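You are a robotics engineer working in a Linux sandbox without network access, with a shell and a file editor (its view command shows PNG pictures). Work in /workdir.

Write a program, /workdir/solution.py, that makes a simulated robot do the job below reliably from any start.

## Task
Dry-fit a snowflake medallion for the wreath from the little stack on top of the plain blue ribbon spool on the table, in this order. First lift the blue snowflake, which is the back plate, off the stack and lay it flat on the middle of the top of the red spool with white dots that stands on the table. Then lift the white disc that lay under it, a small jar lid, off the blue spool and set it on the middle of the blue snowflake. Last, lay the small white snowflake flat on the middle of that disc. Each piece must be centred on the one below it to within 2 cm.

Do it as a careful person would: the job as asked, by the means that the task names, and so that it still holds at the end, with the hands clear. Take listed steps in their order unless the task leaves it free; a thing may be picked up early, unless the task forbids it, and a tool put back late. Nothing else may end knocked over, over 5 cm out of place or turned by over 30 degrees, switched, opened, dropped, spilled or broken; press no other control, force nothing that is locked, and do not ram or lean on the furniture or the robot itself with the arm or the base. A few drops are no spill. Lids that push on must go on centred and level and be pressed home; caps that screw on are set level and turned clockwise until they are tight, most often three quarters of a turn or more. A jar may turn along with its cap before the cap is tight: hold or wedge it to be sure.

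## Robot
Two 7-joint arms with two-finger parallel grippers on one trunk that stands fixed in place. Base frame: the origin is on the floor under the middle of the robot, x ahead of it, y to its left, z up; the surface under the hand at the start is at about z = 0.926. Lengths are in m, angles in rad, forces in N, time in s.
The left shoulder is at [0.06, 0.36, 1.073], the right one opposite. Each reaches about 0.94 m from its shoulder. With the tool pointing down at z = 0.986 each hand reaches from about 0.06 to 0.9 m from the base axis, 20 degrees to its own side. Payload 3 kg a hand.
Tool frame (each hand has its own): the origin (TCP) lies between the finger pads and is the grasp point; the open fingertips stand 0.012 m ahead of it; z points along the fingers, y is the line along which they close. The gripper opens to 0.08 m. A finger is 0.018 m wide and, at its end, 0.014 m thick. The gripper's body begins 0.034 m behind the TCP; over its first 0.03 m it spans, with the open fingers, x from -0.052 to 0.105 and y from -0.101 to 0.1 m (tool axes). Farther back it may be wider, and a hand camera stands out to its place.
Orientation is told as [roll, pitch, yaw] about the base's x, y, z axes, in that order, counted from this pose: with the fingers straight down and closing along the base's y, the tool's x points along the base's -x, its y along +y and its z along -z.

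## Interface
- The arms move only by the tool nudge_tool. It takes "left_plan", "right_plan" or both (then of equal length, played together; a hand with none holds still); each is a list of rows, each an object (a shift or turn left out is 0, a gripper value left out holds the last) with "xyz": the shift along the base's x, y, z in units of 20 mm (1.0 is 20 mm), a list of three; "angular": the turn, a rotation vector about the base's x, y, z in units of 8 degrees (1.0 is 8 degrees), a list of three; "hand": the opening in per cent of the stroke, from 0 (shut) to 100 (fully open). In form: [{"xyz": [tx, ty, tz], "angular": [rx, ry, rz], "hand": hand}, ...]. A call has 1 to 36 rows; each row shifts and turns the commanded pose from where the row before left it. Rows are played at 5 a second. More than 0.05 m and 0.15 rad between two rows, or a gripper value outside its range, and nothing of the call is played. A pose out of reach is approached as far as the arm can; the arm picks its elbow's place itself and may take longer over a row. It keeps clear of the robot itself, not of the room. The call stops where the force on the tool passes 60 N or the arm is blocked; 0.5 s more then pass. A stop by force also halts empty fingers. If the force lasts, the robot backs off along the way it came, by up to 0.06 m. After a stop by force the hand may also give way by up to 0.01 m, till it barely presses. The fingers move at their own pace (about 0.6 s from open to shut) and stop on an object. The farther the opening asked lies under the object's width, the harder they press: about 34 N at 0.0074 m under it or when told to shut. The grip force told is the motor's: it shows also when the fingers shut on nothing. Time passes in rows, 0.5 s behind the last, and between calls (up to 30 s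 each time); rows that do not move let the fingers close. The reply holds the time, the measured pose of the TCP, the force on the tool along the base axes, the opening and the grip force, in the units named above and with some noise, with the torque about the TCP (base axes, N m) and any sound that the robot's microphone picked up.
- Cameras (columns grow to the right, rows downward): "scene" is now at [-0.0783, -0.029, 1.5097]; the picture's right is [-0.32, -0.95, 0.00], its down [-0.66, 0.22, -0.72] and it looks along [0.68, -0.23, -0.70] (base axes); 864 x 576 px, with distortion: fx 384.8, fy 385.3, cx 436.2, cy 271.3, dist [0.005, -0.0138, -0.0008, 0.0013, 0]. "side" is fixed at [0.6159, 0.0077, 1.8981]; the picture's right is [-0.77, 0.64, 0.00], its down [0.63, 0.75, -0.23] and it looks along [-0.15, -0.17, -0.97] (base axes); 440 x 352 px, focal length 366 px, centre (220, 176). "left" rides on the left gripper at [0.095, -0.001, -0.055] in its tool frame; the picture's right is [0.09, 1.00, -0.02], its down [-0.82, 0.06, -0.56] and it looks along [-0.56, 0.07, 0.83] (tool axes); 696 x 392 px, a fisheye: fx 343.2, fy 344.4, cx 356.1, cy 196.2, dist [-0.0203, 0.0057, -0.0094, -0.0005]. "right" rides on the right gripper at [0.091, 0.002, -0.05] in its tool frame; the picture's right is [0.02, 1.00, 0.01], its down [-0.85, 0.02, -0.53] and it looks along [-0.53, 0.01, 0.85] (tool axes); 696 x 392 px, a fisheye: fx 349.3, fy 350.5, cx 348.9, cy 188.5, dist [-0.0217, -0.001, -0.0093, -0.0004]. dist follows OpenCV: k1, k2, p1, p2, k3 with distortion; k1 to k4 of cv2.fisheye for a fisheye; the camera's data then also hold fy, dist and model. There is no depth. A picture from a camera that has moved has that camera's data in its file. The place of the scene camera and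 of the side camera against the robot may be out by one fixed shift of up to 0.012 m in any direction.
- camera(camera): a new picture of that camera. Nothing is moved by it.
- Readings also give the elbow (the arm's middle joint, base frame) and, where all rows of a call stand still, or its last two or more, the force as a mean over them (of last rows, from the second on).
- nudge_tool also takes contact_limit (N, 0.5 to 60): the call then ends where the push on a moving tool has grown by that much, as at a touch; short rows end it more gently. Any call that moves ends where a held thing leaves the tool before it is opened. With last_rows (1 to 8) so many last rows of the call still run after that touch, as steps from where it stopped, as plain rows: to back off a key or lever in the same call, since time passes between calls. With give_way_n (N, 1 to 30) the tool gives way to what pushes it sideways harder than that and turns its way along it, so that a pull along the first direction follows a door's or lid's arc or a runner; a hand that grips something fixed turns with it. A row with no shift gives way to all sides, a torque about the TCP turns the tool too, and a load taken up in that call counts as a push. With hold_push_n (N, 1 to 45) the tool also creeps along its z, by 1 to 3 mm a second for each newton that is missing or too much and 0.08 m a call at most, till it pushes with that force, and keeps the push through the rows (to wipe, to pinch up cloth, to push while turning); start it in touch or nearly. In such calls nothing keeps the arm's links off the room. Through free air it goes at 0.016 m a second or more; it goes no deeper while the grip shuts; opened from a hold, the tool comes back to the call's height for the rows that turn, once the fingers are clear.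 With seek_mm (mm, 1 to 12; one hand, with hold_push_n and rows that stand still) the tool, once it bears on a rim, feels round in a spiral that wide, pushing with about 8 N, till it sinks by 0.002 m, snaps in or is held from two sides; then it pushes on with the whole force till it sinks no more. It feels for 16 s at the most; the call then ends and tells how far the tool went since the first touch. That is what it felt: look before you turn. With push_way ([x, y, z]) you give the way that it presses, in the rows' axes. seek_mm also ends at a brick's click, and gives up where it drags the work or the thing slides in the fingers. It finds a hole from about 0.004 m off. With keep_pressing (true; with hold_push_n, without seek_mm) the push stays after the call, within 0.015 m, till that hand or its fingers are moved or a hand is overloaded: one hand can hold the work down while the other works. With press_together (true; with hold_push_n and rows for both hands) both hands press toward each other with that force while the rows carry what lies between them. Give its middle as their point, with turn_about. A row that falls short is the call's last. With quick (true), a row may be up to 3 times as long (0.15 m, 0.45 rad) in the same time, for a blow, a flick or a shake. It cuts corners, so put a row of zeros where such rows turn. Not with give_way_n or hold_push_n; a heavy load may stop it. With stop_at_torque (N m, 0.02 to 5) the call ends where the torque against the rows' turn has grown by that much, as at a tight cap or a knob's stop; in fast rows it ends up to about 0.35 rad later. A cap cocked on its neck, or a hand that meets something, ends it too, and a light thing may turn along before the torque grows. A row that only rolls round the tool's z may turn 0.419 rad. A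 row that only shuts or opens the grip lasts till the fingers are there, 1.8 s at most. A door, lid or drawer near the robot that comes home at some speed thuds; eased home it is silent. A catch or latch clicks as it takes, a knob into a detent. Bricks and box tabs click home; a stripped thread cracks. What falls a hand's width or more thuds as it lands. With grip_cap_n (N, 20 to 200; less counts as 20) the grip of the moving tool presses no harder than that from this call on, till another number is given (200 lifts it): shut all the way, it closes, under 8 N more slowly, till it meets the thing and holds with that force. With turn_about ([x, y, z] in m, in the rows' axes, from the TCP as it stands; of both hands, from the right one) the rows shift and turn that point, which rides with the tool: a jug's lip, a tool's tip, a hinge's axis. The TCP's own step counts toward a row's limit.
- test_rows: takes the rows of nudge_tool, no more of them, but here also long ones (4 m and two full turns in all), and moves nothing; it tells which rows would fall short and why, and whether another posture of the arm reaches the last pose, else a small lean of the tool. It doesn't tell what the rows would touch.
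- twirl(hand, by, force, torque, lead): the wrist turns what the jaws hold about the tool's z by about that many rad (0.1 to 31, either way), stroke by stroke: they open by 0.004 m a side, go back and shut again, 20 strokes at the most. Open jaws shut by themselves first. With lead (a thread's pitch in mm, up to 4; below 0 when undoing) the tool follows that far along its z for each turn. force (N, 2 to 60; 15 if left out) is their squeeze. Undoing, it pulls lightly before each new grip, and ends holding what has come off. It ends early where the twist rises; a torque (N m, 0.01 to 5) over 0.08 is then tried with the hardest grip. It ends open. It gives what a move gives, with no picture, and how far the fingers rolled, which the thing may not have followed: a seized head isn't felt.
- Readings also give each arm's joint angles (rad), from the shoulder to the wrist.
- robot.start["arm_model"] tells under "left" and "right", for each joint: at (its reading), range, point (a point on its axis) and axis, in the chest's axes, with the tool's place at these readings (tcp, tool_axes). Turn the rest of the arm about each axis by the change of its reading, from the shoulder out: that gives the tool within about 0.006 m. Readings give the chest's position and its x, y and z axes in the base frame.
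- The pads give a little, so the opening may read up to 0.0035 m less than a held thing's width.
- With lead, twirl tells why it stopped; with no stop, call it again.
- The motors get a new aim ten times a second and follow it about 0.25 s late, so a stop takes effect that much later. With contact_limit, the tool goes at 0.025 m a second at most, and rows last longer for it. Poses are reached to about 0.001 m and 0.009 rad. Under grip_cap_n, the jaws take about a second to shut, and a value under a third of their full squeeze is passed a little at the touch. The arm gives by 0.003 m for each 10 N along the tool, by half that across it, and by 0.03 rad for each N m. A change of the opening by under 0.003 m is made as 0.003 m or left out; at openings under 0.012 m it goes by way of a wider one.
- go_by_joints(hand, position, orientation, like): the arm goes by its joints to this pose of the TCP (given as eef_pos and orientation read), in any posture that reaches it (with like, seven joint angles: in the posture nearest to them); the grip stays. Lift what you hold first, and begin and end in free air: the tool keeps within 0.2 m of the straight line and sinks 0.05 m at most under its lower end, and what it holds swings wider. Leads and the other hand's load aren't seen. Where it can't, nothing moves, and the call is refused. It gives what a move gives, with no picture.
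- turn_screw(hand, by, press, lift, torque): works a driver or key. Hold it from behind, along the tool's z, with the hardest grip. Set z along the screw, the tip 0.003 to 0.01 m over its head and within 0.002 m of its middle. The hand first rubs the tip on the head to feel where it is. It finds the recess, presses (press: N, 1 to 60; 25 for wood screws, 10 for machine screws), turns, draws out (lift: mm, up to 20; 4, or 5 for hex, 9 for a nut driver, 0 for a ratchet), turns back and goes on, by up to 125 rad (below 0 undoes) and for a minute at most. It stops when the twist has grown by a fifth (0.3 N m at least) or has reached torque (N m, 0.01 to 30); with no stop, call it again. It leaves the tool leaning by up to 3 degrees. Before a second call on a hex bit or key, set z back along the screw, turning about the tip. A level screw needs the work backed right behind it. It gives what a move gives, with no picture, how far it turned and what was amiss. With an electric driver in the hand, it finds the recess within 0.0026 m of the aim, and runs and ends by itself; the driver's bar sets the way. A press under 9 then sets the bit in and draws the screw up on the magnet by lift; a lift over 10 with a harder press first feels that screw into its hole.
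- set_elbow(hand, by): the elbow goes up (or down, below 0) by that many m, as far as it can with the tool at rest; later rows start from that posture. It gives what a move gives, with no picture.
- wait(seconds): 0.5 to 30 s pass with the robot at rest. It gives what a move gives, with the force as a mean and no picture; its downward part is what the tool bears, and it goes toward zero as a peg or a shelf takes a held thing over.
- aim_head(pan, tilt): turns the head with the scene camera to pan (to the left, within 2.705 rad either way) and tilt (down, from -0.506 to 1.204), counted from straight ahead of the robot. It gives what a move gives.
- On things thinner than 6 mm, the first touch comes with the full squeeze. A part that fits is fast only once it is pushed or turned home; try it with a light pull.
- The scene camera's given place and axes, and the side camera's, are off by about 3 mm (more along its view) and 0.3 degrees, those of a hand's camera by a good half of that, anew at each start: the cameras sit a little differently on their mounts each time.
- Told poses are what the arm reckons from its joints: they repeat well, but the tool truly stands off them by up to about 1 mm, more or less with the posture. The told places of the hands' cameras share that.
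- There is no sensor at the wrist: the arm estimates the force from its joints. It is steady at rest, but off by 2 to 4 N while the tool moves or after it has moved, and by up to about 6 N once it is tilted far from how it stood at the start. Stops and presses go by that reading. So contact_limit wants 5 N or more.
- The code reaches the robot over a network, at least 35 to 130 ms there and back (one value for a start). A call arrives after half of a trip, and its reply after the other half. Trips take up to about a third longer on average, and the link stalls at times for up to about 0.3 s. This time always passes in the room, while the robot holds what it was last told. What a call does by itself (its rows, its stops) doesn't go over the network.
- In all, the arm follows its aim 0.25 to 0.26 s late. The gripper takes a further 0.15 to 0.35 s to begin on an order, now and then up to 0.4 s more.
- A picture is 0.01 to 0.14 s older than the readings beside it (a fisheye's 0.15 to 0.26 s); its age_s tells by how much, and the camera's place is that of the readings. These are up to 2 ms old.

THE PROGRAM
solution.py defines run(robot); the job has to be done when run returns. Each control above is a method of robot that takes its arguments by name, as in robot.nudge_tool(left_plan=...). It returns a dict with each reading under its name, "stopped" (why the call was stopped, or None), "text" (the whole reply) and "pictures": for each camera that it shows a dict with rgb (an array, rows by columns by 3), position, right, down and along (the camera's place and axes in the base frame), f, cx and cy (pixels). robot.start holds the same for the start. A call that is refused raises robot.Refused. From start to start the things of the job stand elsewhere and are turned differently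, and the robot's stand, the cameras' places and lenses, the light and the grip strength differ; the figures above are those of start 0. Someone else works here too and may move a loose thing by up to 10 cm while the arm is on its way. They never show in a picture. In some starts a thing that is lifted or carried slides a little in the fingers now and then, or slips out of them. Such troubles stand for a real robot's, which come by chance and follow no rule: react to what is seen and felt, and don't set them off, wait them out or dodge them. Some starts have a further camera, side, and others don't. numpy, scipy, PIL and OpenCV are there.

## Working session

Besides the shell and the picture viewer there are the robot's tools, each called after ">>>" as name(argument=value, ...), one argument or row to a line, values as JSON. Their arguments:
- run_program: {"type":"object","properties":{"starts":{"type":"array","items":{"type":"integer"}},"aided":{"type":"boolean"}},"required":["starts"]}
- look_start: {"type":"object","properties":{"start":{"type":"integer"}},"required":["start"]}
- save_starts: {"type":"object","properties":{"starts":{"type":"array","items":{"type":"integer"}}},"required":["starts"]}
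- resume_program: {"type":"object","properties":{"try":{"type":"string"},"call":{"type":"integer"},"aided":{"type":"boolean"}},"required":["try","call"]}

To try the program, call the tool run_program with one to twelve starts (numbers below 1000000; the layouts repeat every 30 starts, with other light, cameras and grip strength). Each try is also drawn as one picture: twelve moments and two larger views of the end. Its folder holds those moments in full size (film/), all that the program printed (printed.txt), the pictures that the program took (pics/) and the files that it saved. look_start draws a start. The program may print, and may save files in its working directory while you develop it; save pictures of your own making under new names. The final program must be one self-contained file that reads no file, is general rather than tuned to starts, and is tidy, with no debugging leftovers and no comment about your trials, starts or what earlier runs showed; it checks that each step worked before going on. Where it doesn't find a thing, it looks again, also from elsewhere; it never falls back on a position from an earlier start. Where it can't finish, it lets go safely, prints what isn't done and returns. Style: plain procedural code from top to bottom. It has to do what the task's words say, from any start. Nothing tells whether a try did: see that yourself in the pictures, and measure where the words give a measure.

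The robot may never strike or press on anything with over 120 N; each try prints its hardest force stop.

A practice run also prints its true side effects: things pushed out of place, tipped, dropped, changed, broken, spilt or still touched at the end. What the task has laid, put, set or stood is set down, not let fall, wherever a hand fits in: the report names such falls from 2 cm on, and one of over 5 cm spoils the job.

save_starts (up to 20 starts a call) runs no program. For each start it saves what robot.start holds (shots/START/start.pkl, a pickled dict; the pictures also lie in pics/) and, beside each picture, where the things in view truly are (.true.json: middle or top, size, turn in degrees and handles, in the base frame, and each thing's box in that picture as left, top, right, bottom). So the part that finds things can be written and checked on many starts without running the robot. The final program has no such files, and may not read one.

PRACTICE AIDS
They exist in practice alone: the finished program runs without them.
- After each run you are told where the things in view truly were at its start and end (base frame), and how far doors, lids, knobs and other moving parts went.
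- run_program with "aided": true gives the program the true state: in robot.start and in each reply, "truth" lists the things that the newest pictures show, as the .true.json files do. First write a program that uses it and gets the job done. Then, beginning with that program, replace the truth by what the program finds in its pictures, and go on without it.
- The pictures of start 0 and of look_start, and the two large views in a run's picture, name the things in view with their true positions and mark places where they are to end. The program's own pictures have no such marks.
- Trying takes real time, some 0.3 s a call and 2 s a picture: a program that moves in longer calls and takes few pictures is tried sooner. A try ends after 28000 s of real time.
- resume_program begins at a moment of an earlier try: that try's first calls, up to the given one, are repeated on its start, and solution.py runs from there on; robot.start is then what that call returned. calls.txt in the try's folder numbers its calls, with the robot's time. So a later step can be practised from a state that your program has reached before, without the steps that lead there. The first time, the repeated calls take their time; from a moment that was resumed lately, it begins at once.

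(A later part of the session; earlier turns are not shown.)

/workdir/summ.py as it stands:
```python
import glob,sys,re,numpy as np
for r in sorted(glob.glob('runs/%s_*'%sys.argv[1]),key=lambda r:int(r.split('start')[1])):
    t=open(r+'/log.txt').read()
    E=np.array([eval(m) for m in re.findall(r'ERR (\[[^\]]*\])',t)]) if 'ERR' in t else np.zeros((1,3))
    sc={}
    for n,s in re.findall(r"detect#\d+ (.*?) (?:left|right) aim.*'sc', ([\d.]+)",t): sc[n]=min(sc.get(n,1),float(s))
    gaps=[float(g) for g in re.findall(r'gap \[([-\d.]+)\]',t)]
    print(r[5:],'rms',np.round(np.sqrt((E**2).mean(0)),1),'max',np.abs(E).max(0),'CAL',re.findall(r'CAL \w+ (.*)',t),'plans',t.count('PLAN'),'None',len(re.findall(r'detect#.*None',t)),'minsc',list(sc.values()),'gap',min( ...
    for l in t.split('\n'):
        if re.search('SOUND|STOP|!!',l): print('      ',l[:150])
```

>>> run_program(
  starts=[6,5,7,8,14,16,21,22,23,25,28,29],
  aided=true,
)

```text
start 6: the program ran to its end; ended at 202 s after 105 calls; force stops 0; side effects: none; picture: runs/015_start6/film.png
truly, at the start (base frame, m): blue snowflake ornament middle [0.665, 0.092, 0.918], turned -90.0 degrees; spare dotted ribbon spool middle [0.655, -0.187, 0.872], turned -177.0 degrees; white jar lid middle [0.665, 0.092, 0.911], turned -90.0 degrees; white snowflake ornament middle [0.36, -0.098, 0.839], turned -152.0 degrees; funnel middle [0.482, -0.367, 0.898], turned -111.0 degrees; red hat mesh square middle [0.716, -0.384, 0.863], its own corners [[0.587, -0.347, 0.898], [0.592, -0.425, 0.913], [0.844, -0.417, 0.915], [0.84, -0.333, 0.899]], 54% lying open; spare plain ribbon spool middle [0.665, 0.092, 0.872], turned -90.0 degrees; mesh petal middle [0.9, -0.086, 0.863], its own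 corners [[0.902, -0.01, 0.858], [0.889, -0.158, 0.867], [0.899, -0.159, 0.873], [0.909, -0.011, 0.858]], 61% lying open; mesh square middle [0.756, -0.553, 0.863], its own corners [[0.625, -0.525, 0.898], [0.635, -0.602, 0.913], [0.886, -0.577, 0.915], [0.876, -0.493, 0.899]], 54% lying open; mesh petal middle [0.929, -0.132, 0.865], its own corners [[0.919, -0.072, 0.868], [0.927, -0.206, 0.867], [0.94, -0.205, 0.873], [0.932, -0.071, 0.874]], 62% lying open; wire clip jaw middle [0.772, 0.461, 0.847], turned to -0.0 degrees (shut 0.0, open 30.0); wire clip middle [0.779, 0.462, 0.851], turned -104.0 degrees; mesh petal middle [0.968, -0.176, 0.853], its own corners [[0.944, -0.114, 0.859], [0.981, -0.256, 0.855], [0.994, -0.252, 0.858], [0.957, -0.111, 0.863]], 66% lying open; left mouse button middle [0.731, 0.533, 0.861], slid to -0.0 (shut 0.0, open 0.001)
truly, at the end (base frame, m): blue snowflake ornament middle [0.655, -0.187, 0.907], turned -90.0 degrees; spare dotted ribbon spool middle [0.655, -0.186, 0.872], turned -177.0 degrees; white jar lid middle [0.655, -0.187, 0.915], turned -93.0 degrees; white snowflake ornament middle [0.655, -0.187, 0.922], turned -152.0 degrees; funnel middle [0.482, -0.367, 0.898], turned -111.0 degrees
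truly, parts that move: wire clip jaw turns from 0 (shut) to 30 (open) degrees: -0 at the start, -0 to -0 on the way, -0 at the end; left mouse button slides from 0 (shut) to 1 (open) mm: -0 at the start, -0 to -0 on the way, -0 at the end
The medallion is stacked.

start 5: the program ran to its end; ended at 210 s after 105 calls; force stops 0; side effects: none; picture: runs/015_start5/film.png
truly, at the start (base frame, m): blue snowflake ornament middle [0.694, 0.117, 0.968], turned -89.0 degrees; spare dotted ribbon spool middle [0.676, -0.128, 0.918], turned -97.0 degrees; white jar lid middle [0.694, 0.117, 0.96], turned -89.0 degrees; white snowflake ornament middle [0.538, -0.244, 0.883], turned 133.0 degrees; spare plain ribbon spool middle [0.694, 0.117, 0.918], turned -89.0 degrees; glue bottle middle [0.55, -0.378, 0.972], turned 105.0 degrees; red hat mesh square middle [0.756, -0.392, 0.909], its own corners [[0.618, -0.355, 0.946], [0.624, -0.438, 0.962], [0.895, -0.425, 0.964], [0.888, -0.335, 0.947]], 54% lying open
truly, at the end (base frame, m): blue snowflake ornament middle [0.676, -0.129, 0.955], turned -89.0 degrees; spare dotted ribbon spool middle [0.676, -0.128, 0.918], turned -97.0 degrees; white jar lid middle [0.672, -0.136, 0.964], turned -100.0 degrees; white snowflake ornament middle [0.672, -0.137, 0.972], turned 127.0 degrees; glue bottle middle [0.55, -0.378, 0.972], turned 105.0 degrees
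The medallion is stacked.

start 7: the program ran to its end; ended at 355 s after 187 calls; force stops 0; side effects: snowflake was dropped, not set down; picture: runs/015_start7/film.png
truly, at the start (base frame, m): blue snowflake ornament middle [0.63, 0.038, 0.998], turned -92.0 degrees; spare dotted ribbon spool middle [0.714, -0.107, 0.948], turned 46.0 degrees; white jar lid middle [0.63, 0.038, 0.99], turned -92.0 degrees; white snowflake ornament middle [0.422, -0.274, 0.912], turned -166.0 degrees; spare plain ribbon spool middle [0.63, 0.038, 0.948], turned -92.0 degrees; red hat mesh square middle [0.666, -0.482, 0.938], its own corners [[0.527, -0.436, 0.976], [0.529, -0.521, 0.992], [0.804, -0.522, 0.995], [0.802, -0.431, 0.977]], 54% lying open; cutting mat middle [0.864, 0.136, 0.911], turned -92.0 degrees; zip tie middle [0.886, 0.034, 0.941]; mesh petal middle [0.878, -0.167, 0.938], its own corners [[0.883, -0.084, 0.933], [0.863, -0.244, 0.943], [0.874, -0.246, 0.949], [0.89, -0.085, 0.933]], 61% lying open; wire clip jaw middle [0.761, 0.433, 0.923], turned to -0.0 degrees (shut 0.0, open 30.0); wire clip middle [0.77, 0.435, 0.924], turned -105.0 degrees
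truly, at the end (base frame, m): blue snowflake ornament middle [0.714, -0.107, 0.986], turned 33.0 degrees; spare dotted ribbon spool middle [0.714, -0.107, 0.948], turned 46.0 degrees; white jar lid middle [0.713, -0.108, 0.994], turned 173.0 degrees; white snowflake ornament middle [0.714, -0.107, 1.002], turned -166.0 degrees
truly, parts that move: wire clip jaw turns from 0 (shut) to 30 (open) degrees: -0 at the start, -0 to -0 on the way, -0 at the end
The medallion is stacked.

start 8: the program ran to its end; ended at 206 s after 105 calls; force stops 0; side effects: none; picture: runs/015_start8/film.png
truly, at the start (base frame, m): blue snowflake ornament middle [0.67, 0.071, 1.004], turned -90.0 degrees; spare dotted ribbon spool middle [0.732, -0.074, 0.954], turned -52.0 degrees; white jar lid middle [0.67, 0.071, 0.996], turned -90.0 degrees; white snowflake ornament middle [0.483, -0.019, 0.918], turned -41.0 degrees; spare plain ribbon spool middle [0.67, 0.071, 0.954], turned -90.0 degrees; wire clip jaw middle [0.788, 0.475, 0.928], turned to -0.0 degrees (shut 0.0, open 30.0); wire clip middle [0.797, 0.476, 0.93], turned -102.0 degrees; left mouse button middle [0.739, 0.553, 0.942], slid to -0.0 (shut 0.0, open 0.001); wire clip middle [0.788, 0.498, 0.923], turned 73.0 degrees; wire clip jaw middle [0.797, 0.499, 0.923], turned to -0.0 degrees (shut 0.0, open 30.0); scroll wheel middle [0.732, 0.567, 0.939], turned to 0.0 degrees (shut 0.0, open 360.0); cutting mat middle [0.902, 0.178, 0.916], turned -90.0 degrees; right mouse button middle [0.736, 0.583, 0.942], slid to -0.0 (shut 0.0, open 0.001); wire clip middle [0.812, 0.518, 0.923], turned 76.0 degrees; red hat mesh square middle [0.725, -0.451, 0.944], its own corners [[0.584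, -0.411, 0.982], [0.589, -0.496, 0.998], [0.866, -0.487, 1.001], [0.861, -0.395, 0.983]], 54% lying open; wire clip jaw middle [0.821, 0.52, 0.923], turned to -0.0 degrees (shut 0.0, open 30.0)
truly, at the end (base frame, m): blue snowflake ornament middle [0.732, -0.073, 0.992], turned -90.0 degrees; spare dotted ribbon spool middle [0.732, -0.074, 0.954], turned -52.0 degrees; white jar lid middle [0.73, -0.073, 1.0], turned -90.0 degrees; white snowflake ornament middle [0.731, -0.073, 1.009], turned -40.0 degrees
truly, parts that move: wire clip jaw turns from 0 (shut) to 30 (open) degrees: -0 at the start, -0 to -0 on the way, -0 at the end; left mouse button slides from 0 (shut) to 1 (open) mm: -0 at the start, -0 to -0 on the way, -0 at the end; wire clip jaw turns from 0 (shut) to 30 (open) degrees: -0 at the start, -0 to -0 on the way, -0 at the end; scroll wheel turns from 0 (shut) to 360 (open) degrees: 0 at the start, 0 to 0 on the way, 0 at the end; right mouse button slides from 0 (shut) to 1 (open) mm: -0 at the start, -0 to -0 on the way, -0 at the end; wire clip jaw turns from 0 (shut) to 30 (open) degrees: -0 at the start, -0 to -0 on the way, -0 at the end
The medallion is stacked.

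start 14: the program ran to its end; ended at 207 s after 105 calls; force stops 0; side effects: none; picture: runs/015_start14/film.png
truly, at the start (base frame, m): blue snowflake ornament middle [0.719, 0.11, 0.916], turned -91.0 degrees; spare dotted ribbon spool middle [0.73, -0.027, 0.87], turned 7.0 degrees; white jar lid middle [0.719, 0.11, 0.908], turned -91.0 degrees; white snowflake ornament middle [0.468, 0.008, 0.837], turned 116.0 degrees; red hat mesh square middle [0.763, -0.368, 0.861], its own corners [[0.635, -0.329, 0.896], [0.638, -0.407, 0.911], [0.891, -0.402, 0.913], [0.888, -0.318, 0.897]], 54% lying open; spare plain ribbon spool middle [0.719, 0.11, 0.87], turned -91.0 degrees; mesh petal middle [0.952, -0.072, 0.86], its own corners [[0.955, 0.004, 0.856], [0.94, -0.143, 0.865], [0.949, -0.145, 0.87], [0.962, 0.004, 0.856]], 61% lying open
truly, at the end (base frame, m): blue snowflake ornament middle [0.727, -0.03, 0.905], turned -89.0 degrees; spare dotted ribbon spool middle [0.73, -0.028, 0.87], turned 8.0 degrees; white jar lid middle [0.727, -0.034, 0.912], turned -91.0 degrees; white snowflake ornament middle [0.727, -0.034, 0.92], turned 116.0 degrees
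The medallion is stacked.

start 16: the program ran to its end; ended at 210 s after 105 calls; force stops 0; side effects: none; picture: runs/015_start16/film.png
truly, at the start (base frame, m): blue snowflake ornament middle [0.659, 0.1, 1.05], turned -86.0 degrees; spare dotted ribbon spool middle [0.675, -0.059, 0.997], turned -74.0 degrees; white jar lid middle [0.659, 0.1, 1.041], turned -86.0 degrees; white snowflake ornament middle [0.365, -0.107, 0.959], turned -88.0 degrees; spare plain ribbon spool middle [0.659, 0.1, 0.997], turned -86.0 degrees
truly, at the end (base frame, m): blue snowflake ornament middle [0.675, -0.059, 1.036], turned -86.0 degrees; spare dotted ribbon spool middle [0.675, -0.059, 0.997], turned -74.0 degrees; white jar lid middle [0.671, -0.066, 1.045], turned -81.0 degrees; white snowflake ornament middle [0.67, -0.066, 1.054], turned -88.0 degrees
truly, parts that move: left mouse button slides from 0 (shut) to 1 (open) mm: -0 at the start, -0 to -0 on the way, -0 at the end; scroll wheel turns from 0 (shut) to 360 (open) degrees: 0 at the start, 0 to 0 on the way, 0 at the end; right mouse button slides from 0 (shut) to 1 (open) mm: -0 at the start, -0 to -0 on the way, -0 at the end
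The medallion is stacked.

start 21: the program ran to its end; ended at 203 s after 105 calls; force stops 0; side effects: none; picture: runs/015_start21/film.png
truly, at the start (base frame, m): blue snowflake ornament middle [0.66, 0.069, 0.937], turned -92.0 degrees; spare dotted ribbon spool middle [0.722, -0.062, 0.89], turned -116.0 degrees; white jar lid middle [0.66, 0.069, 0.929], turned -92.0 degrees; white snowflake ornament middle [0.447, -0.063, 0.856], turned -158.0 degrees; red hat mesh square middle [0.694, -0.407, 0.88], its own corners [[0.568, -0.366, 0.915], [0.569, -0.443, 0.929], [0.821, -0.443, 0.931], [0.819, -0.36, 0.915]], 54% lying open; spare plain ribbon spool middle [0.66, 0.069, 0.89], turned -92.0 degrees; mesh petal middle [0.887, -0.116, 0.879], its own corners [[0.891, -0.041, 0.875], [0.874, -0.187, 0.884], [0.884, -0.189, 0.889], [0.898, -0.042, 0.875]], 61% lying open; mesh petal middle [0.915, -0.163, 0.882], its own corners [[0.906, -0.103, 0.885], [0.91, -0.236, 0.883], [0.923, -0.236, 0.889], [0.919, -0.103, 0.891]], 62% lying open; wire clip jaw middle [0.778, 0.432, 0.864], turned to -0.0 degrees (shut 0.0, open 30.0); wire clip middle [0.786, 0.433, 0.868], turned -105.0 degrees; mesh petal middle [0.952, -0.208, 0.87], its own corners [[0.93, -0.146, 0.876], [0.962, -0.288, 0.872], [0.975, -0.285, 0.874], [0.943, -0.143, 0.879]], 66% lying open; left mouse button middle [0.737, 0.504, 0.88], slid to -0.0 (shut 0.0, open 0.001); mesh petal middle [0.965, -0.165, 0.885], its own corners [[0.946, -0.093, 0.885], [0.974, -0.255, 0.894], [0.987, -0.253, 0.895], [0.959, -0.091, 0.888]], 69% lying open; mesh square middle [0.728, -0.576, 0.88], its own corners [[0.599, -0.544, 0.915], [0.606, -0.621, 0.929], [0.857, -0.604,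 0.931], [0.85, -0.52, 0.915]], 54% lying open; scroll wheel middle [0.731, 0.517, 0.877], turned to 0.0 degrees (shut 0.0, open 360.0); wire clip middle [0.78, 0.452, 0.861], turned 71.0 degrees
truly, at the end (base frame, m): blue snowflake ornament middle [0.723, -0.062, 0.925], turned -91.0 degrees; spare dotted ribbon spool middle [0.722, -0.062, 0.89], turned -116.0 degrees; white jar lid middle [0.723, -0.063, 0.933], turned -92.0 degrees; white snowflake ornament middle [0.722, -0.063, 0.941], turned -158.0 degrees; white mesh roll middle [0.544, 0.795, 0.983], turned -82.0 degrees
truly, parts that move: wire clip jaw turns from 0 (shut) to 30 (open) degrees: -0 at the start, -0 to -0 on the way, -0 at the end; left mouse button slides from 0 (shut) to 1 (open) mm: -0 at the start, -0 to -0 on the way, -0 at the end; scroll wheel turns from 0 (shut) to 360 (open) degrees: 0 at the start, 0 to 0 on the way, 0 at the end
The medallion is stacked.

start 22: the program ran to its end; ended at 227 s after 124 calls; force stops 0; side effects: none; picture: runs/015_start22/film.png
truly, at the start (base frame, m): blue snowflake ornament middle [0.627, 0.208, 1.04], turned -83.0 degrees; spare dotted ribbon spool middle [0.613, 0.004, 0.987], turned -19.0 degrees; white jar lid middle [0.627, 0.208, 1.031], turned -83.0 degrees; white snowflake ornament middle [0.368, -0.042, 0.949], turned -79.0 degrees; spare plain ribbon spool middle [0.627, 0.208, 0.987], turned -83.0 degrees
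truly, at the end (base frame, m): blue snowflake ornament middle [0.6, 0.011, 1.026], turned -98.0 degrees; spare dotted ribbon spool middle [0.6, 0.011, 0.987], turned -34.0 degrees; white jar lid middle [0.598, 0.011, 1.035], turned -80.0 degrees; white snowflake ornament middle [0.598, 0.012, 1.044], turned -79.0 degrees; white mesh roll middle [0.448, 0.863, 1.092], turned 55.0 degrees
The medallion is stacked.

start 23: the program ran to its end; ended at 204 s after 105 calls; force stops 0; side effects: none; picture: runs/015_start23/film.png
truly, at the start (base frame, m): blue snowflake ornament middle [0.697, 0.062, 0.971], turned -95.0 degrees; spare dotted ribbon spool middle [0.726, -0.24, 0.922], turned -56.0 degrees; white jar lid middle [0.697, 0.062, 0.963], turned -95.0 degrees; white snowflake ornament middle [0.557, 0.052, 0.886], turned 166.0 degrees; glue bottle middle [0.549, 0.259, 0.975], turned 85.0 degrees; spare plain ribbon spool middle [0.697, 0.062, 0.922], turned -95.0 degrees; red hat mesh square middle [0.706, -0.45, 0.912], its own corners [[0.572, -0.398, 0.95], [0.569, -0.482, 0.965], [0.84, -0.497, 0.968], [0.843, -0.407, 0.95]], 54% lying open; wire clip jaw middle [0.847, 0.444, 0.897], turned to -0.0 degrees (shut 0.0, open 30.0); left mouse button middle [0.806, 0.525, 0.911], slid to -0.0 (shut 0.0, open 0.001); wire clip middle [0.855, 0.445, 0.899], turned -107.0 degrees; scroll wheel middle [0.801, 0.539, 0.908], turned to 0.0 degrees (shut 0.0, open 360.0); mesh petal middle [0.93, -0.15, 0.911], its own corners [[0.939, -0.069, 0.907], [0.912, -0.225, 0.916], [0.922, -0.227, 0.921], [0.946, -0.07, 0.907]], 61% lying open
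truly, at the end (base frame, m): blue snowflake ornament middle [0.726, -0.24, 0.959], turned -94.0 degrees; spare dotted ribbon spool middle [0.726, -0.24, 0.922], turned -56.0 degrees; white jar lid middle [0.726, -0.239, 0.967], turned -95.0 degrees; white snowflake ornament middle [0.724, -0.239, 0.975], turned 166.0 degrees
truly, parts that move: wire clip jaw turns from 0 (shut) to 30 (open) degrees: -0 at the start, -0 to -0 on the way, -0 at the end; left mouse button slides from 0 (shut) to 1 (open) mm: -0 at the start, -0 to -0 on the way, -0 at the end; scroll wheel turns from 0 (shut) to 360 (open) degrees: 0 at the start, 0 to 0 on the way, 0 at the end
The medallion is stacked.

start 25: the program ran to its end; ended at 198 s after 105 calls; force stops 0; side effects: none; picture: runs/015_start25/film.png
truly, at the start (base frame, m): blue snowflake ornament middle [0.676, 0.194, 0.941], turned -86.0 degrees; spare dotted ribbon spool middle [0.655, 0.051, 0.893], turned 44.0 degrees; white jar lid middle [0.676, 0.194, 0.933], turned -86.0 degrees; white snowflake ornament middle [0.486, 0.183, 0.86], turned -69.0 degrees; funnel middle [0.46, 0.4, 0.92], turned 50.0 degrees; spare plain ribbon spool middle [0.676, 0.194, 0.893], turned -86.0 degrees; wire clip jaw middle [0.759, 0.571, 0.868], turned to -0.0 degrees (shut 0.0, open 30.0); wire clip middle [0.766, 0.573, 0.872], turned -99.0 degrees; left mouse button middle [0.712, 0.64, 0.882], slid to -0.0 (shut 0.0, open 0.001); scroll wheel middle [0.705, 0.652, 0.88], turned to 0.0 degrees (shut 0.0, open 360.0); wire clip middle [0.758, 0.591, 0.865], turned 77.0 degrees; red hat mesh square middle [0.759, -0.281, 0.884], its own corners [[0.628, -0.253, 0.919], [0.637, -0.33, 0.934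], [0.89, -0.305, 0.936], [0.88, -0.221, 0.92]], 54% lying open; right mouse button middle [0.707, 0.666, 0.882], slid to -0.0 (shut 0.0, open 0.001); computer mouse middle [0.735, 0.657, 0.877], turned -80.0 degrees
truly, at the end (base frame, m): blue snowflake ornament middle [0.656, 0.05, 0.929], turned -85.0 degrees; spare dotted ribbon spool middle [0.655, 0.051, 0.893], turned 44.0 degrees; white jar lid middle [0.655, 0.05, 0.937], turned -90.0 degrees; white snowflake ornament middle [0.655, 0.05, 0.945], turned -69.0 degrees; funnel middle [0.46, 0.4, 0.92], turned 50.0 degrees
truly, parts that move: wire clip jaw turns from 0 (shut) to 30 (open) degrees: -0 at the start, -0 to -0 on the way, -0 at the end; left mouse button slides from 0 (shut) to 1 (open) mm: -0 at the start, -0 to -0 on the way, -0 at the end; scroll wheel turns from 0 (shut) to 360 (open) degrees: 0 at the start, 0 to 0 on the way, 0 at the end; right mouse button slides from 0 (shut) to 1 (open) mm: -0 at the start, -0 to -0 on the way, -0 at the end
The medallion is stacked.

start 28: the program ran to its end; ended at 345 s after 196 calls; force stops 0; side effects: none; picture: runs/015_start28/film.png
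truly, at the start (base frame, m): blue snowflake ornament middle [0.652, 0.008, 0.984], turned -94.0 degrees; spare dotted ribbon spool middle [0.677, -0.256, 0.934], turned 159.0 degrees; white jar lid middle [0.652, 0.008, 0.976], turned -94.0 degrees; white snowflake ornament middle [0.43, 0.057, 0.899], turned 131.0 degrees; spare plain ribbon spool middle [0.652, 0.008, 0.934], turned -94.0 degrees; red hat mesh square middle [0.666, -0.505, 0.925], its own corners [[0.532, -0.455, 0.962], [0.53, -0.539, 0.978], [0.801, -0.551, 0.98], [0.803, -0.461, 0.963]], 54% lying open; mesh petal middle [0.888, -0.202, 0.924], its own corners [[0.896, -0.121, 0.919], [0.871, -0.278, 0.929], [0.881, -0.28, 0.935], [0.904, -0.122, 0.92]], 61% lying open; wire clip jaw middle [0.798, 0.393, 0.909], turned to -0.0 degrees (shut 0.0, open 30.0); wire clip middle [0.807, 0.394, 0.912], turned -107.0 degrees; left mouse button middle [0.758, 0.474, 0.923], slid to -0.0 (shut 0.0, open 0.001); scroll wheel middle [0.752, 0.488, 0.92], turned to 0.0 degrees (shut 0.0, open 360.0); wire clip middle [0.8, 0.416, 0.905], turned 68.0 degrees; wire clip jaw middle [0.809, 0.416, 0.905], turned to -0.0 degrees (shut 0.0, open 30.0); right mouse button middle [0.757, 0.502, 0.923], slid to -0.0 (shut 0.0, open 0.001)
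truly, at the end (base frame, m): blue snowflake ornament middle [0.676, -0.256, 0.972], turned -94.0 degrees; spare dotted ribbon spool middle [0.677, -0.256, 0.934], turned 159.0 degrees; white jar lid middle [0.677, -0.255, 0.98], turned -94.0 degrees; white snowflake ornament middle [0.675, -0.255, 0.988], turned 132.0 degrees; red mesh roll middle [0.604, 0.787, 1.026], turned -175.0 degrees
truly, parts that move: wire clip jaw turns from 0 (shut) to 30 (open) degrees: -0 at the start, -0 to -0 on the way, -0 at the end; left mouse button slides from 0 (shut) to 1 (open) mm: -0 at the start, -0 to -0 on the way, -0 at the end; scroll wheel turns from 0 (shut) to 360 (open) degrees: 0 at the start, 0 to 0 on the way, 0 at the end; wire clip jaw turns from 0 (shut) to 30 (open) degrees: -0 at the start, -0 to -0 on the way, -0 at the end; right mouse button slides from 0 (shut) to 1 (open) mm: -0 at the start, -0 to -0 on the way, -0 at the end
Trying again: the lid is no longer where it was measured
Trying again: the white snowflake is nowhere to be seen
The medallion is stacked.

start 29: the program ran to its end; ended at 193 s after 104 calls; force stops 0; side effects: none; picture: runs/015_start29/film.png
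truly, at the start (base frame, m): blue snowflake ornament middle [0.626, 0.133, 0.994], turned -87.0 degrees; spare dotted ribbon spool middle [0.699, -0.013, 0.943], turned -19.0 degrees; white jar lid middle [0.626, 0.133, 0.985], turned -87.0 degrees; white snowflake ornament middle [0.396, -0.234, 0.907], turned -34.0 degrees; spare plain ribbon spool middle [0.626, 0.133, 0.943], turned -87.0 degrees; red hat mesh square middle [0.707, -0.384, 0.934], its own corners [[0.565, -0.35, 0.971], [0.574, -0.435, 0.988], [0.849, -0.412, 0.99], [0.839, -0.321, 0.972]], 54% lying open; funnel middle [0.406, -0.468, 0.971], turned 128.0 degrees; cutting mat middle [0.852, 0.251, 0.906], turned -87.0 degrees; mesh petal middle [0.892, -0.049, 0.933], its own corners [[0.889, 0.034, 0.928], [0.884, -0.127, 0.938], [0.894, -0.128, 0.944], [0.897, 0.034, 0.928]], 61% lying open; wire clip jaw middle [0.723, 0.541, 0.916], turned to -0.0 degrees (shut 0.0, open 30.0); wire clip middle [0.731, 0.543, 0.92], turned -100.0 degrees; zip tie middle [0.883, 0.153, 0.936]
truly, at the end (base frame, m): blue snowflake ornament middle [0.699, -0.013, 0.981], turned -87.0 degrees; spare dotted ribbon spool middle [0.7, -0.013, 0.943], turned -19.0 degrees; white jar lid middle [0.698, -0.013, 0.989], turned -87.0 degrees; white snowflake ornament middle [0.698, -0.012, 0.998], turned -34.0 degrees; funnel middle [0.406, -0.468, 0.971], turned 128.0 degrees
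truly, parts that move: wire clip jaw turns from 0 (shut) to 30 (open) degrees: -0 at the start, -0 to -0 on the way, -0 at the end
The medallion is stacked.
```

```bash
cd /workdir && python3 summ.py 015
```

```text
015_start5 rms [0.4 0.5 1.2] max [0.7 0.7 2.6] CAL ['[0.2, -0.7, 0.1]', '[2.5, 3.4, 1.0]'] plans 3 None 0 minsc [0.65, 0.68, 0.73, 0.97, 0.68] gap 0.026
015_start6 rms [0.5 0.5 2.1] max [0.8 1.1 3. ] CAL ['[-0.9, 1.6, -0.6]', '[2.0, 1.5, 1.4]'] plans 3 None 0 minsc [0.81, 0.6, 0.71, 0.95, 0.77] gap 0.058
015_start7 rms [0.6 0.5 1.5] max [1.5 1.6 3.1] CAL ['[0.4, 1.0, 0.2]', '[1.0, 3.1, 0.7]'] plans 5 None 8 minsc [0.65, 0.56, 0.75, 0.85, 0.86] gap 0.073
         SOUND 238.5 heard: thud
015_start8 rms [0.3 0.4 1.3] max [0.5 0.9 2.1] CAL ['[-0.3, 0.9, -0.1]', '[-1.0, 3.5, -0.4]'] plans 3 None 0 minsc [0.76, 0.56, 0.71, 0.97, 0.84] gap 0.12
015_start14 rms [0.2 0.4 1.4] max [0.4 0.8 3. ] CAL ['[0.5, -1.3, 0.2]', '[0.7, 3.1, 0.5]'] plans 3 None 0 minsc [0.74, 0.63, 0.7, 0.97, 0.74] gap 0.141
015_start16 rms [0.6 0.6 1. ] max [1.1 1.  1.8] CAL ['[-0.9, -0.0, -0.4]', '[-0.6, 0.9, -0.3]'] plans 3 None 0 minsc [0.69, 0.66, 0.7, 0.95, 0.56] gap 0.206
015_start21 rms [0.6 0.3 1.3] max [0.9 0.8 2.7] CAL ['[-0.6, 0.1, -0.3]', '[1.4, 2.5, 0.9]'] plans 3 None 0 minsc [0.66, 0.6, 0.74, 0.96, 0.84] gap 0.087
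015_start22 rms [0.5 0.5 0.7] max [1.  1.  1.7] CAL ['[0.4, 0.3, 0.2]', '[1.9, 1.4, 1.3]'] plans 4 None 0 minsc [0.65, 0.65, 0.73, 0.82, 0.78] gap 0.161
015_start23 rms [0.2 0.7 0.6] max [0.3 1.1 0.9] CAL ['[0.6, -0.1, 0.3]', '[0.7, 1.4, 0.4]'] plans 3 None 0 minsc [0.9, 0.83, 0.77, 0.97, 0.73] gap 0.061
015_start25 rms [0.7 0.3 0.7] max [1.  0.6 1.1] CAL ['[0.3, 0.8, 0.1]', '[2.4, 0.9, 1.6]'] plans 3 None 0 minsc [0.73, 0.58, 0.68, 0.96, 0.77] gap 0.046
015_start28 rms [0.7 0.5 2.8] max [1.3 1.2 7.3] CAL ['[-0.4, -2.2, -0.2]', '[0.4, 3.7, 0.2]'] plans 4 None 12 minsc [0.4, 0.67, 0.47, 0.6, 0.34] gap 0.099
         !! pick the lid is no longer where it was measured
         !! locate the white snowflake is nowhere to be seen
015_start29 rms [0.3 0.3 0.7] max [0.7 0.5 1.4] CAL ['[-1.5, -1.1, -0.6]', '[-0.3, 1.7, -0.2]'] plans 3 None 0 minsc [0.65, 0.52, 0.72, 0.96, 0.84] gap 0.098
```

```bash
cd /workdir && for s in 7 22; do echo == $s; cut -c1-200 runs/015_start$s/log.txt; done; for s in 5 16; do echo == $s; sed -n '/PLAN lid/,/hints/p' runs/015_start$s/log.txt | cut -c1-200; done
```

```text
== 7
18.7 survey table 0.9166 [('red spool', [0.715, -0.108, 0.987], 0.81), ('blue spool', [0.632, 0.039, 0.981], 0.83)]
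34.0 CAL right [0.4, 1.0, 0.2]
50.0 CAL left [1.0, 3.1, 0.7]
54.6 detect#1 red spool left aim [0.715, -0.108, 0.987] ([0.7151, -0.1075, 0.9837], 'r', 0.0535, 'sc', 0.65, 2, 'slope', [0.0, 0.0]) ERR [1.1, -0.5, 0.2] 1.0 tilt 0
58.9 detect#2 blue spool left aim [0.632, 0.039, 0.981] ([0.6299, 0.0382, 0.9843], 'r', 0.0532, 'sc', 0.56, 2, 'slope', [0.0, 0.0]) ERR [-0.1, 0.2, 0.8] 0.7 tilt 0
58.9 detect#3 blue snowflake left aim [0.63, 0.038, 0.984] ([0.6297, 0.0384, 1.0009], 'r', 0.0361, 'sc', 0.75, 2, 'slope', [0.0, 0.0]) ERR [-0.3, 0.4, 0.9] 0.6 tilt 0
58.9 PLAN blue snowflake right [0.63, 0.038, 1.006, 0.493, 0.0] gap/work/strain [0.203, -0.012, 0.0]
   shift#4 flake  [-0.1, -0.8, 0.0]
   lower False z [0.6298, 0.0384, 1.006, 0.491, -0.005] z-expected mm 0.4 F [0.2, -1.2, -0.2] gap [0.203]
   grip 0.0562 31.4 z 1.006
   shift#5 spool held [0.2, 0.2, 0.0]
   lower True z [0.7149, -0.1072, 0.9955, 0.494, -0.005] z-expected mm -1.2 F [0.4, -1.7, 0.1] gap [0.093]
103.2 detect#6 blue snowflake right aim [0.715, -0.108, 0.988] None
108.8 detect#7 blue snowflake right aim [0.715, -0.108, 0.988] None
   elbow off 0.083 [0.7, -0.09, 1.1, 2.97, 0.0] [-0.22, 0.63, 0.88, 1.32, -0.48, 1.4, -2.33]
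116.0 detect#8 blue snowflake right aim [0.715, -0.108, 0.988] None
121.3 detect#9 blue snowflake right aim [0.715, -0.218, 0.917] None
129.6 detect#10 blue snowflake right aim [0.715, 0.002, 0.917] None
136.5 detect#11 blue snowflake right aim [0.605, -0.108, 0.917] ([0.7199, -0.0712, 0.9884], 'r', 0.0353, 'sc', 0.76, 2, 'slope', [0.0, 0.0]) ERR [0.9, -0.2, 0.4] -0.2 tilt 0
143.5 detect#12 blue snowflake right aim [0.72, -0.071, 0.988] ([0.7191, -0.0716, 0.9876], 'r', 0.0357, 'sc', 0.82, 2, 'slope', [0.0, 0.0]) ERR [0.1, -0.6, -0.4] 0.2 tilt 0
148.3 detect#13 red spool right aim [0.715, -0.108, 0.984] ([0.714, -0.1074, 0.9843], 'r', 0.0526, 'sc', 0.79, 2, 'slope', [0.0, 0.0]) ERR [-0.0, -0.4, 0.8] 0.1 tilt 0
148.3 PLAN blue snowflake right [0.719, -0.072, 0.992, 0.579, 0.0] gap/work/strain [0.101, -0.014, 0.0]
   shift#14 flake  [0.4, -0.0, 0.0]
   lower True z [0.719, -0.0713, 0.9951, 0.579, 0.002] z-expected mm -1.2 F [0.2, -1.6, 0.7] gap [0.096]
   lower True z [0.719, -0.0713, 0.9952, 0.578, -0.007] z-expected mm -1.1 F [-0.4, -1.9, 0.6] gap [0.096]
   grip 0.0558 31.5 z 0.9954
   shift#15 spool held [0.6, -0.0, 0.0]
   lower True z [0.7136, -0.1072, 0.9957, 0.578, -0.011] z-expected mm -1.7 F [0.3, -1.1, -0.3] gap [0.094]
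185.8 detect#16 blue snowflake right aim [0.714, -0.107, 0.989] ([0.7142, -0.1079, 0.9871], 'r', 0.0356, 'sc', 0.79, 2, 'slope', [0.0, 0.0]) ERR [0.2, 0.1, -0.9] 0.1 tilt 0
185.8 detect#17 red spool right aim [0.714, -0.107, 0.984] ([0.7135, -0.107, 0.9832], 'r', 0.053, 'sc', 0.95, 2, 'slope', [0.0, 0.0]) ERR [-0.5, 0.0, -0.3] 0.5 tilt 0
191.8 detect#18 lid right aim [0.63, 0.038, 1.001] ([0.6295, 0.0375, 0.9991], 'r', 0.0244, 'sc', 0.98, 2, 'slope', [0.0, 0.0]) ERR [-0.5, -0.5, 2.6] -0.6 tilt 0
191.8 PLAN lid right [0.629, 0.038, 1.002, 0.611, 0.0] gap/work/strain [0.195, -0.012, 0.0]
   shift#19 lid  [-1.8, -0.9, 0.0]
   lower False z [0.6292, 0.0375, 1.0019, 0.612, 0.005] z-expected mm 0.3 F [-0.7, -1.2, 0.6] gap [0.195]
   grip 0.0484 30.3 z 1.0019
   shift#20 spool held [0.9, 0.2, 0.0]
   lower True z [0.714, -0.1077, 1.0059, 0.618, 0.006] z-expected mm 2.1 F [0.3, -1.7, 1.5] gap [0.095]
227.1 detect#21 lid right aim [0.714, -0.108, 1.0] None
232.1 detect#22 lid right aim [0.714, -0.108, 1.0] None
  SOUND 238.5 heard: thud
238.5 detect#23 lid right aim [0.714, -0.108, 1.0] None
243.3 detect#24 lid right aim [0.714, -0.218, 0.917] ([0.5975, -0.1062, 0.928], 'r', 0.0253, 'sc', 0.85, 2, 'slope', [0.0, 0.0]) ERR [1.5, -0.2, 2.5] 0.3 tilt 180
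250.1 detect#25 lid right aim [0.597, -0.106, 0.928] ([0.5964, -0.106, 0.9256], 'r', 0.0251, 'sc', 0.97, 2, 'slope', [0.0, 0.0]) ERR [0.4, 0.0, 0.1] 0.1 tilt 180
250.1 PLAN lid right [0.596, -0.106, 0.928, 0.436, 0.0] gap/work/strain [0.194, -0.012, 0.0]
   shift#26 lid  [-0.4, -0.7, 0.0]
   lower False z [0.5967, -0.1056, 0.9287, 0.435, 0.002] z-expected mm 0.9 F [-0.1, -0.6, 0.8] gap [0.194]
   grip 0.0488 31.4 z 0.9287
276.6 detect#27 blue snowflake right aim [0.714, -0.108, 0.987] ([0.7141, -0.1077, 0.9865], 'r', 0.0356, 'sc', 0.8, 2, 'slope', [0.0, 0.0]) ERR [0.1, 0.3, -1.5] 0.1 tilt 0
276.6 detect#28 red spool right aim [0.714, -0.107, 0.983] ([0.7138, -0.1071, 0.9827], 'r', 0.053, 'sc', 0.95, 2, 'slope', [0.0, 0.0]) ERR [-0.2, -0.1, -0.8] 0.5 tilt 0
   shift#29 spool held [0.7, 0.2, 0.0]
   lower True z [0.715, -0.1077, 1.0044, 0.435, 0.007] z-expected mm 0.6 F [0.7, 0.0, 0.9] gap [0.095]
298.6 detect#30 lid right aim [0.714, -0.108, 1.0] ([0.7142, -0.1064, 0.9974], 'r', 0.0243, 'sc', 0.93, 2, 'slope', [0.0, 0.0]) ERR [1.2, 1.6, -3.1] -0.7 tilt 180
298.6 detect#31 red spool right aim [0.714, -0.107, 0.983] ([0.7136, -0.1067, 0.9833], 'r', 0.0529, 'sc', 0.93, 2, 'slope', [0.0, 0.0]) ERR [-0.4, 0.3, -0.2] 0.4 tilt 0
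   hints white snowflake [[0.42, -0.274, 0.918], [0.701, 0.136, 0.918], [0.798, -0.024, 0.918]]
   elbow off 0.126 [0.39, -0.22, 1.02, 2.03, 0.4] [-0.12, -0.61, 0.69, 2.73, -0.02, 0.91, -1.54]
307.4 detect#32 white snowflake right aim [0.42, -0.274, 0.918] ([0.4219, -0.2746, 0.9135], 'r', 0.036, 'sc', 0.91, 2, 'slope', [0.0, 0.0]) ERR [-0.1, -0.6, -0.5] 0.5 tilt 0
307.4 PLAN white snowflake right [0.422, -0.275, 0.918, 0.241, 0.0] gap/work/strain [0.074, -0.021, 0.286]
   elbow off 0.094 [0.42, -0.27, 0.95, 0.24, 0.0] [-0.44, -0.45, 0.73, 2.76, 0.43, 0.77, -0.33]
   shift#33 flake  [1.6, 0.2, 0.0]
   lower True z [0.4213, -0.275, 0.9222, 0.244, -0.003] z-expected mm 1.0 F [1.2, -0.5, 0.4] gap [0.073]
   lower True z [0.4223, -0.2739, 0.9222, 0.237, 0.002] z-expected mm 1.0 F [0.5, -0.8, 1.4] gap [0.073]
   grip 0.0558 31.7 z 0.9222
   elbow off 0.092 [0.71, -0.11, 1.05, 0.24, 0.0] [-0.25, 0.68, 0.87, 1.39, -0.52, 1.31, 0.4]
   shift#34 spool held [0.8, -0.1, 0.0]
   lower True z [0.7149, -0.1061, 1.0124, 0.239, -0.002] z-expected mm -1.7 F [0.2, -1.1, 0.8] gap [0.1]
348.6 detect#35 white snowflake right aim [0.714, -0.106, 1.004] ([0.7137, -0.1064, 1.0064], 'r', 0.0358, 'sc', 0.86, 2, 'slope', [0.0, 0.0]) ERR [-0.3, 0.6, 2.4] 0.3 tilt 0
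348.6 detect#36 red spool right aim [0.714, -0.107, 0.983] ([0.7135, -0.1064, 0.9859], 'r', 0.0523, 'sc', 0.84, 2, 'slope', [0.0, 0.0]) ERR [-0.5, 0.6, 2.4] -0.2 tilt 0
real 446 cpu 52
== 22
19.1 survey table 0.9506 [('red spool', [0.612, 0.004, 1.027], 0.85), ('blue spool', [0.627, 0.207, 1.027], 0.84)]
34.0 CAL right [0.4, 0.3, 0.2]
48.4 CAL left [1.9, 1.4, 1.3]
52.8 detect#1 red spool left aim [0.612, 0.004, 1.027] ([0.6126, 0.0036, 1.0243], 'r', 0.052, 'sc', 0.68, 2, 'slope', [0.0, 0.0]) ERR [-0.4, -0.4, -0.2] -0.5 tilt 0
57.2 detect#2 blue spool left aim [0.627, 0.207, 1.027] ([0.6263, 0.207, 1.0241], 'r', 0.0522, 'sc', 0.65, 2, 'slope', [0.0, 0.0]) ERR [-0.7, -1.0, -0.4] -0.3 tilt 0
57.2 detect#3 blue snowflake left aim [0.626, 0.207, 1.024] ([0.626, 0.207, 1.041], 'r', 0.0355, 'sc', 0.73, 2, 'slope', [0.0, 0.0]) ERR [-1.0, -1.0, -1.0] 0.0 tilt 0
57.2 PLAN blue snowflake left [0.626, 0.207, 1.046, -0.409, 0.0] gap/work/strain [0.22, -0.012, 0.0]
   shift#4 flake  [0.7, -0.4, 0.0]
   lower False z [0.6269, 0.2071, 1.0456, -0.405, 0.0] z-expected mm -0.1 F [0.6, -0.6, 0.0] gap [0.22]
   grip 0.0561 31.7 z 1.0456
   shift#5 spool held [0.2, 0.0, 0.0]
   lower True z [0.6142, 0.0037, 1.0363, -0.403, -0.002] z-expected mm -1.0 F [-0.4, -0.4, 2.7] gap [0.164]
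93.7 detect#6 blue snowflake left aim [0.613, 0.004, 1.029] ([0.6132, 0.0024, 1.027], 'r', 0.0353, 'sc', 0.79, 2, 'slope', [0.0, 0.0]) ERR [0.2, -0.6, -1.0] -0.2 tilt 0
93.7 detect#7 red spool left aim [0.613, 0.004, 1.024] ([0.6132, 0.004, 1.0228], 'r', 0.0526, 'sc', 0.89, 2, 'slope', [0.0, 0.0]) ERR [0.2, 0.0, -1.7] 0.1 tilt 0
99.8 detect#8 lid left aim [0.626, 0.207, 1.041] ([0.6264, 0.2065, 1.0368], 'r', 0.0246, 'sc', 0.98, 2, 'slope', [0.0, 0.0]) ERR [-0.6, -0.5, -0.7] -0.4 tilt 0
99.8 PLAN lid left [0.626, 0.207, 1.039, -0.262, 0.0] gap/work/strain [0.228, -0.012, 0.0]
   shift#9 lid  [-0.3, -0.1, 0.0]
   lower False z [0.6264, 0.2067, 1.0393, -0.262, -0.003] z-expected mm 0.0 F [0.4, -0.3, 0.8] gap [0.228]
   grip 0.049 32.2 z 1.0395
   shift#10 spool held [0.7, -0.4, 0.0]
   lower True z [0.6135, 0.0019, 1.0428, -0.262, -0.003] z-expected mm -0.3 F [0.2, -0.8, 0.1] gap [0.161]
133.4 detect#11 lid left aim [0.613, 0.002, 1.04] ([0.6164, 0.004, 1.0405], 'r', 0.0246, 'sc', 0.98, 2, 'slope', [0.0, 0.0]) ERR [0.4, -1.0, -1.0] -0.4 tilt 0
133.4 detect#12 red spool left aim [0.601, 0.011, 1.023] ([0.6001, 0.0107, 1.0234], 'r', 0.0524, 'sc', 0.81, 2, 'slope', [0.0, 0.0]) ERR [0.1, -0.3, -1.1] -0.1 tilt 0
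133.4 PLAN lid left [0.616, 0.004, 1.043, -0.611, 0.0] gap/work/strain [0.183, -0.012, 0.0]
   shift#13 lid  [-0.1, -0.9, 0.0]
   lower False z [0.6162, 0.004, 1.0432, -0.613, -0.004] z-expected mm 0.2 F [-0.6, -0.4, 0.5] gap [0.183]
   grip 0.049 31.1 z 1.0433
153.9 detect#14 blue snowflake left aim [0.613, 0.002, 1.027] ([0.5999, 0.0107, 1.0281], 'r', 0.0349, 'sc', 0.76, 2, 'slope', [0.0, 0.0]) ERR [-0.1, -0.3, 0.1] -0.6 tilt 0
153.9 detect#15 red spool left aim [0.6, 0.011, 1.023] ([0.5995, 0.0105, 1.024], 'r', 0.0523, 'sc', 0.65, 2, 'slope', [0.0, 0.0]) ERR [-0.5, -0.5, -0.5] -0.2 tilt 0
   shift#16 spool held [0.5, -0.1, 0.0]
   lower True z [0.6005, 0.0113, 1.0435, -0.611, -0.009] z-expected mm -0.9 F [0.1, 0.2, 1.2] gap [0.187]
174.8 detect#17 lid left aim [0.6, 0.011, 1.041] ([0.5975, 0.0111, 1.0412], 'r', 0.0245, 'sc', 0.82, 2, 'slope', [0.0, 0.0]) ERR [-0.5, 0.1, -0.3] -0.5 tilt 0
174.8 detect#18 red spool left aim [0.6, 0.011, 1.024] ([0.5996, 0.0107, 1.0244], 'r', 0.0521, 'sc', 0.67, 2, 'slope', [0.0, 0.0]) ERR [-0.4, -0.3, -0.1] -0.4 tilt 0
   hints white snowflake [[0.368, -0.04, 0.952], [0.72, -0.496, 0.952], [0.735, 0.165, 0.952]]
183.3 detect#19 white snowflake left aim [0.368, -0.04, 0.952] ([0.3678, -0.0421, 0.9509], 'r', 0.0354, 'sc', 0.9, 2, 'slope', [0.0, 0.0]) ERR [-0.2, -0.1, -0.1] -0.1 tilt 0
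183.3 PLAN white snowflake left [0.368, -0.042, 0.956, -1.382, 0.0] gap/work/strain [0.232, -0.018, 0.0]
   shift#20 flake  [0.0, -0.2, 0.0]
   lower True z [0.368, -0.0427, 0.9592, -1.388, -0.001] z-expected mm 0.5 F [-0.8, 1.5, 0.0] gap [0.23]
   lower True z [0.3678, -0.0415, 0.9592, -1.379, -0.002] z-expected mm 0.5 F [-1.4, 1.8, -0.2] gap [0.23]
   grip 0.0561 30.0 z 0.959
   shift#21 spool held [0.2, -0.0, 0.0]
   lower True z [0.5968, 0.0114, 1.0536, -1.377, -0.003] z-expected mm -1.0 F [0.7, -0.2, 1.8] gap [0.201]
220.6 detect#22 white snowflake left aim [0.597, 0.011, 1.045] ([0.5976, 0.0117, 1.0459], 'r', 0.0355, 'sc', 0.78, 2, 'slope', [0.0, 0.0]) ERR [-0.4, -0.3, -0.1] -0.0 tilt 0
220.6 detect#23 red spool left aim [0.6, 0.011, 1.024] ([0.5998, 0.0107, 1.0242], 'r', 0.0522, 'sc', 0.68, 2, 'slope', [0.0, 0.0]) ERR [-0.2, -0.3, -0.3] -0.3 tilt 0
real 318 cpu 29
== 5
106.8 PLAN lid left [0.693, 0.118, 0.969, -0.349, -0.1] gap/work/strain [0.217, -0.012, 0.0]
   shift#9 lid  [-0.6, 1.3, 0.0]
   lower False z [0.6926, 0.1181, 0.9692, -0.349, -0.098] z-expected mm 0.2 F [-0.3, 1.3, 0.7] gap [0.217]
   grip 0.0481 31.5 z 0.9692
   shift#10 spool held [-0.1, 1.2, 0.0]
   lower True z [0.6746, -0.128, 0.9735, -0.525, -0.101] z-expected mm -1.4 F [0.0, -1.1, 2.2] gap [0.128]
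145.9 detect#11 lid left aim [0.676, -0.129, 0.97] ([0.6716, -0.1356, 0.9716], 'r', 0.0238, 'sc', 0.97, 2, 'slope', [0.0, 0.0]) ERR [-0.4, 0.4, 1.6] -0.7 tilt 0
145.9 detect#12 red spool left aim [0.676, -0.128, 0.954] ([0.6762, -0.1278, 0.9556], 'r', 0.0506, 'sc', 0.73, 2, 'slope', [0.0, 0.0]) ERR [0.2, 0.2, 2.6] -0.9 tilt 0
   hints white snowflake [[0.539, -0.242, 0.885], [0.787, 0.092, 0.885], [0.873, 0.382, 0.885]]
== 16
106.7 PLAN lid left [0.658, 0.1, 1.049, -0.436, -0.1] gap/work/strain [0.228, -0.012, 0.0]
   shift#9 lid  [1.4, -0.6, 0.0]
   lower False z [0.6576, 0.0993, 1.0492, -0.44, -0.101] z-expected mm -0.1 F [-1.5, 0.9, 0.9] gap [0.228]
   grip 0.0496 35.3 z 1.0492
   shift#10 spool held [-1.1, 0.1, 0.0]
   lower True z [0.6738, -0.0589, 1.0555, -0.44, -0.101] z-expected mm -1.6 F [0.1, 1.6, 1.8] gap [0.215]
145.0 detect#11 lid left aim [0.675, -0.059, 1.053] ([0.6703, -0.067, 1.0524], 'r', 0.0252, 'sc', 0.95, 2, 'slope', [0.0, 0.0]) ERR [-0.7, -1.0, 0.9] -0.3 tilt 0
145.0 detect#12 red spool left aim [0.675, -0.059, 1.036] ([0.6745, -0.0596, 1.0351], 'r', 0.0534, 'sc', 0.69, 2, 'slope', [0.0, 0.0]) ERR [-0.5, -0.6, 0.6] -0.1 tilt 0
   hints white snowflake [[0.364, -0.107, 0.961], [0.83, 0.379, 0.961], [0.582, -0.22, 0.961]]
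```

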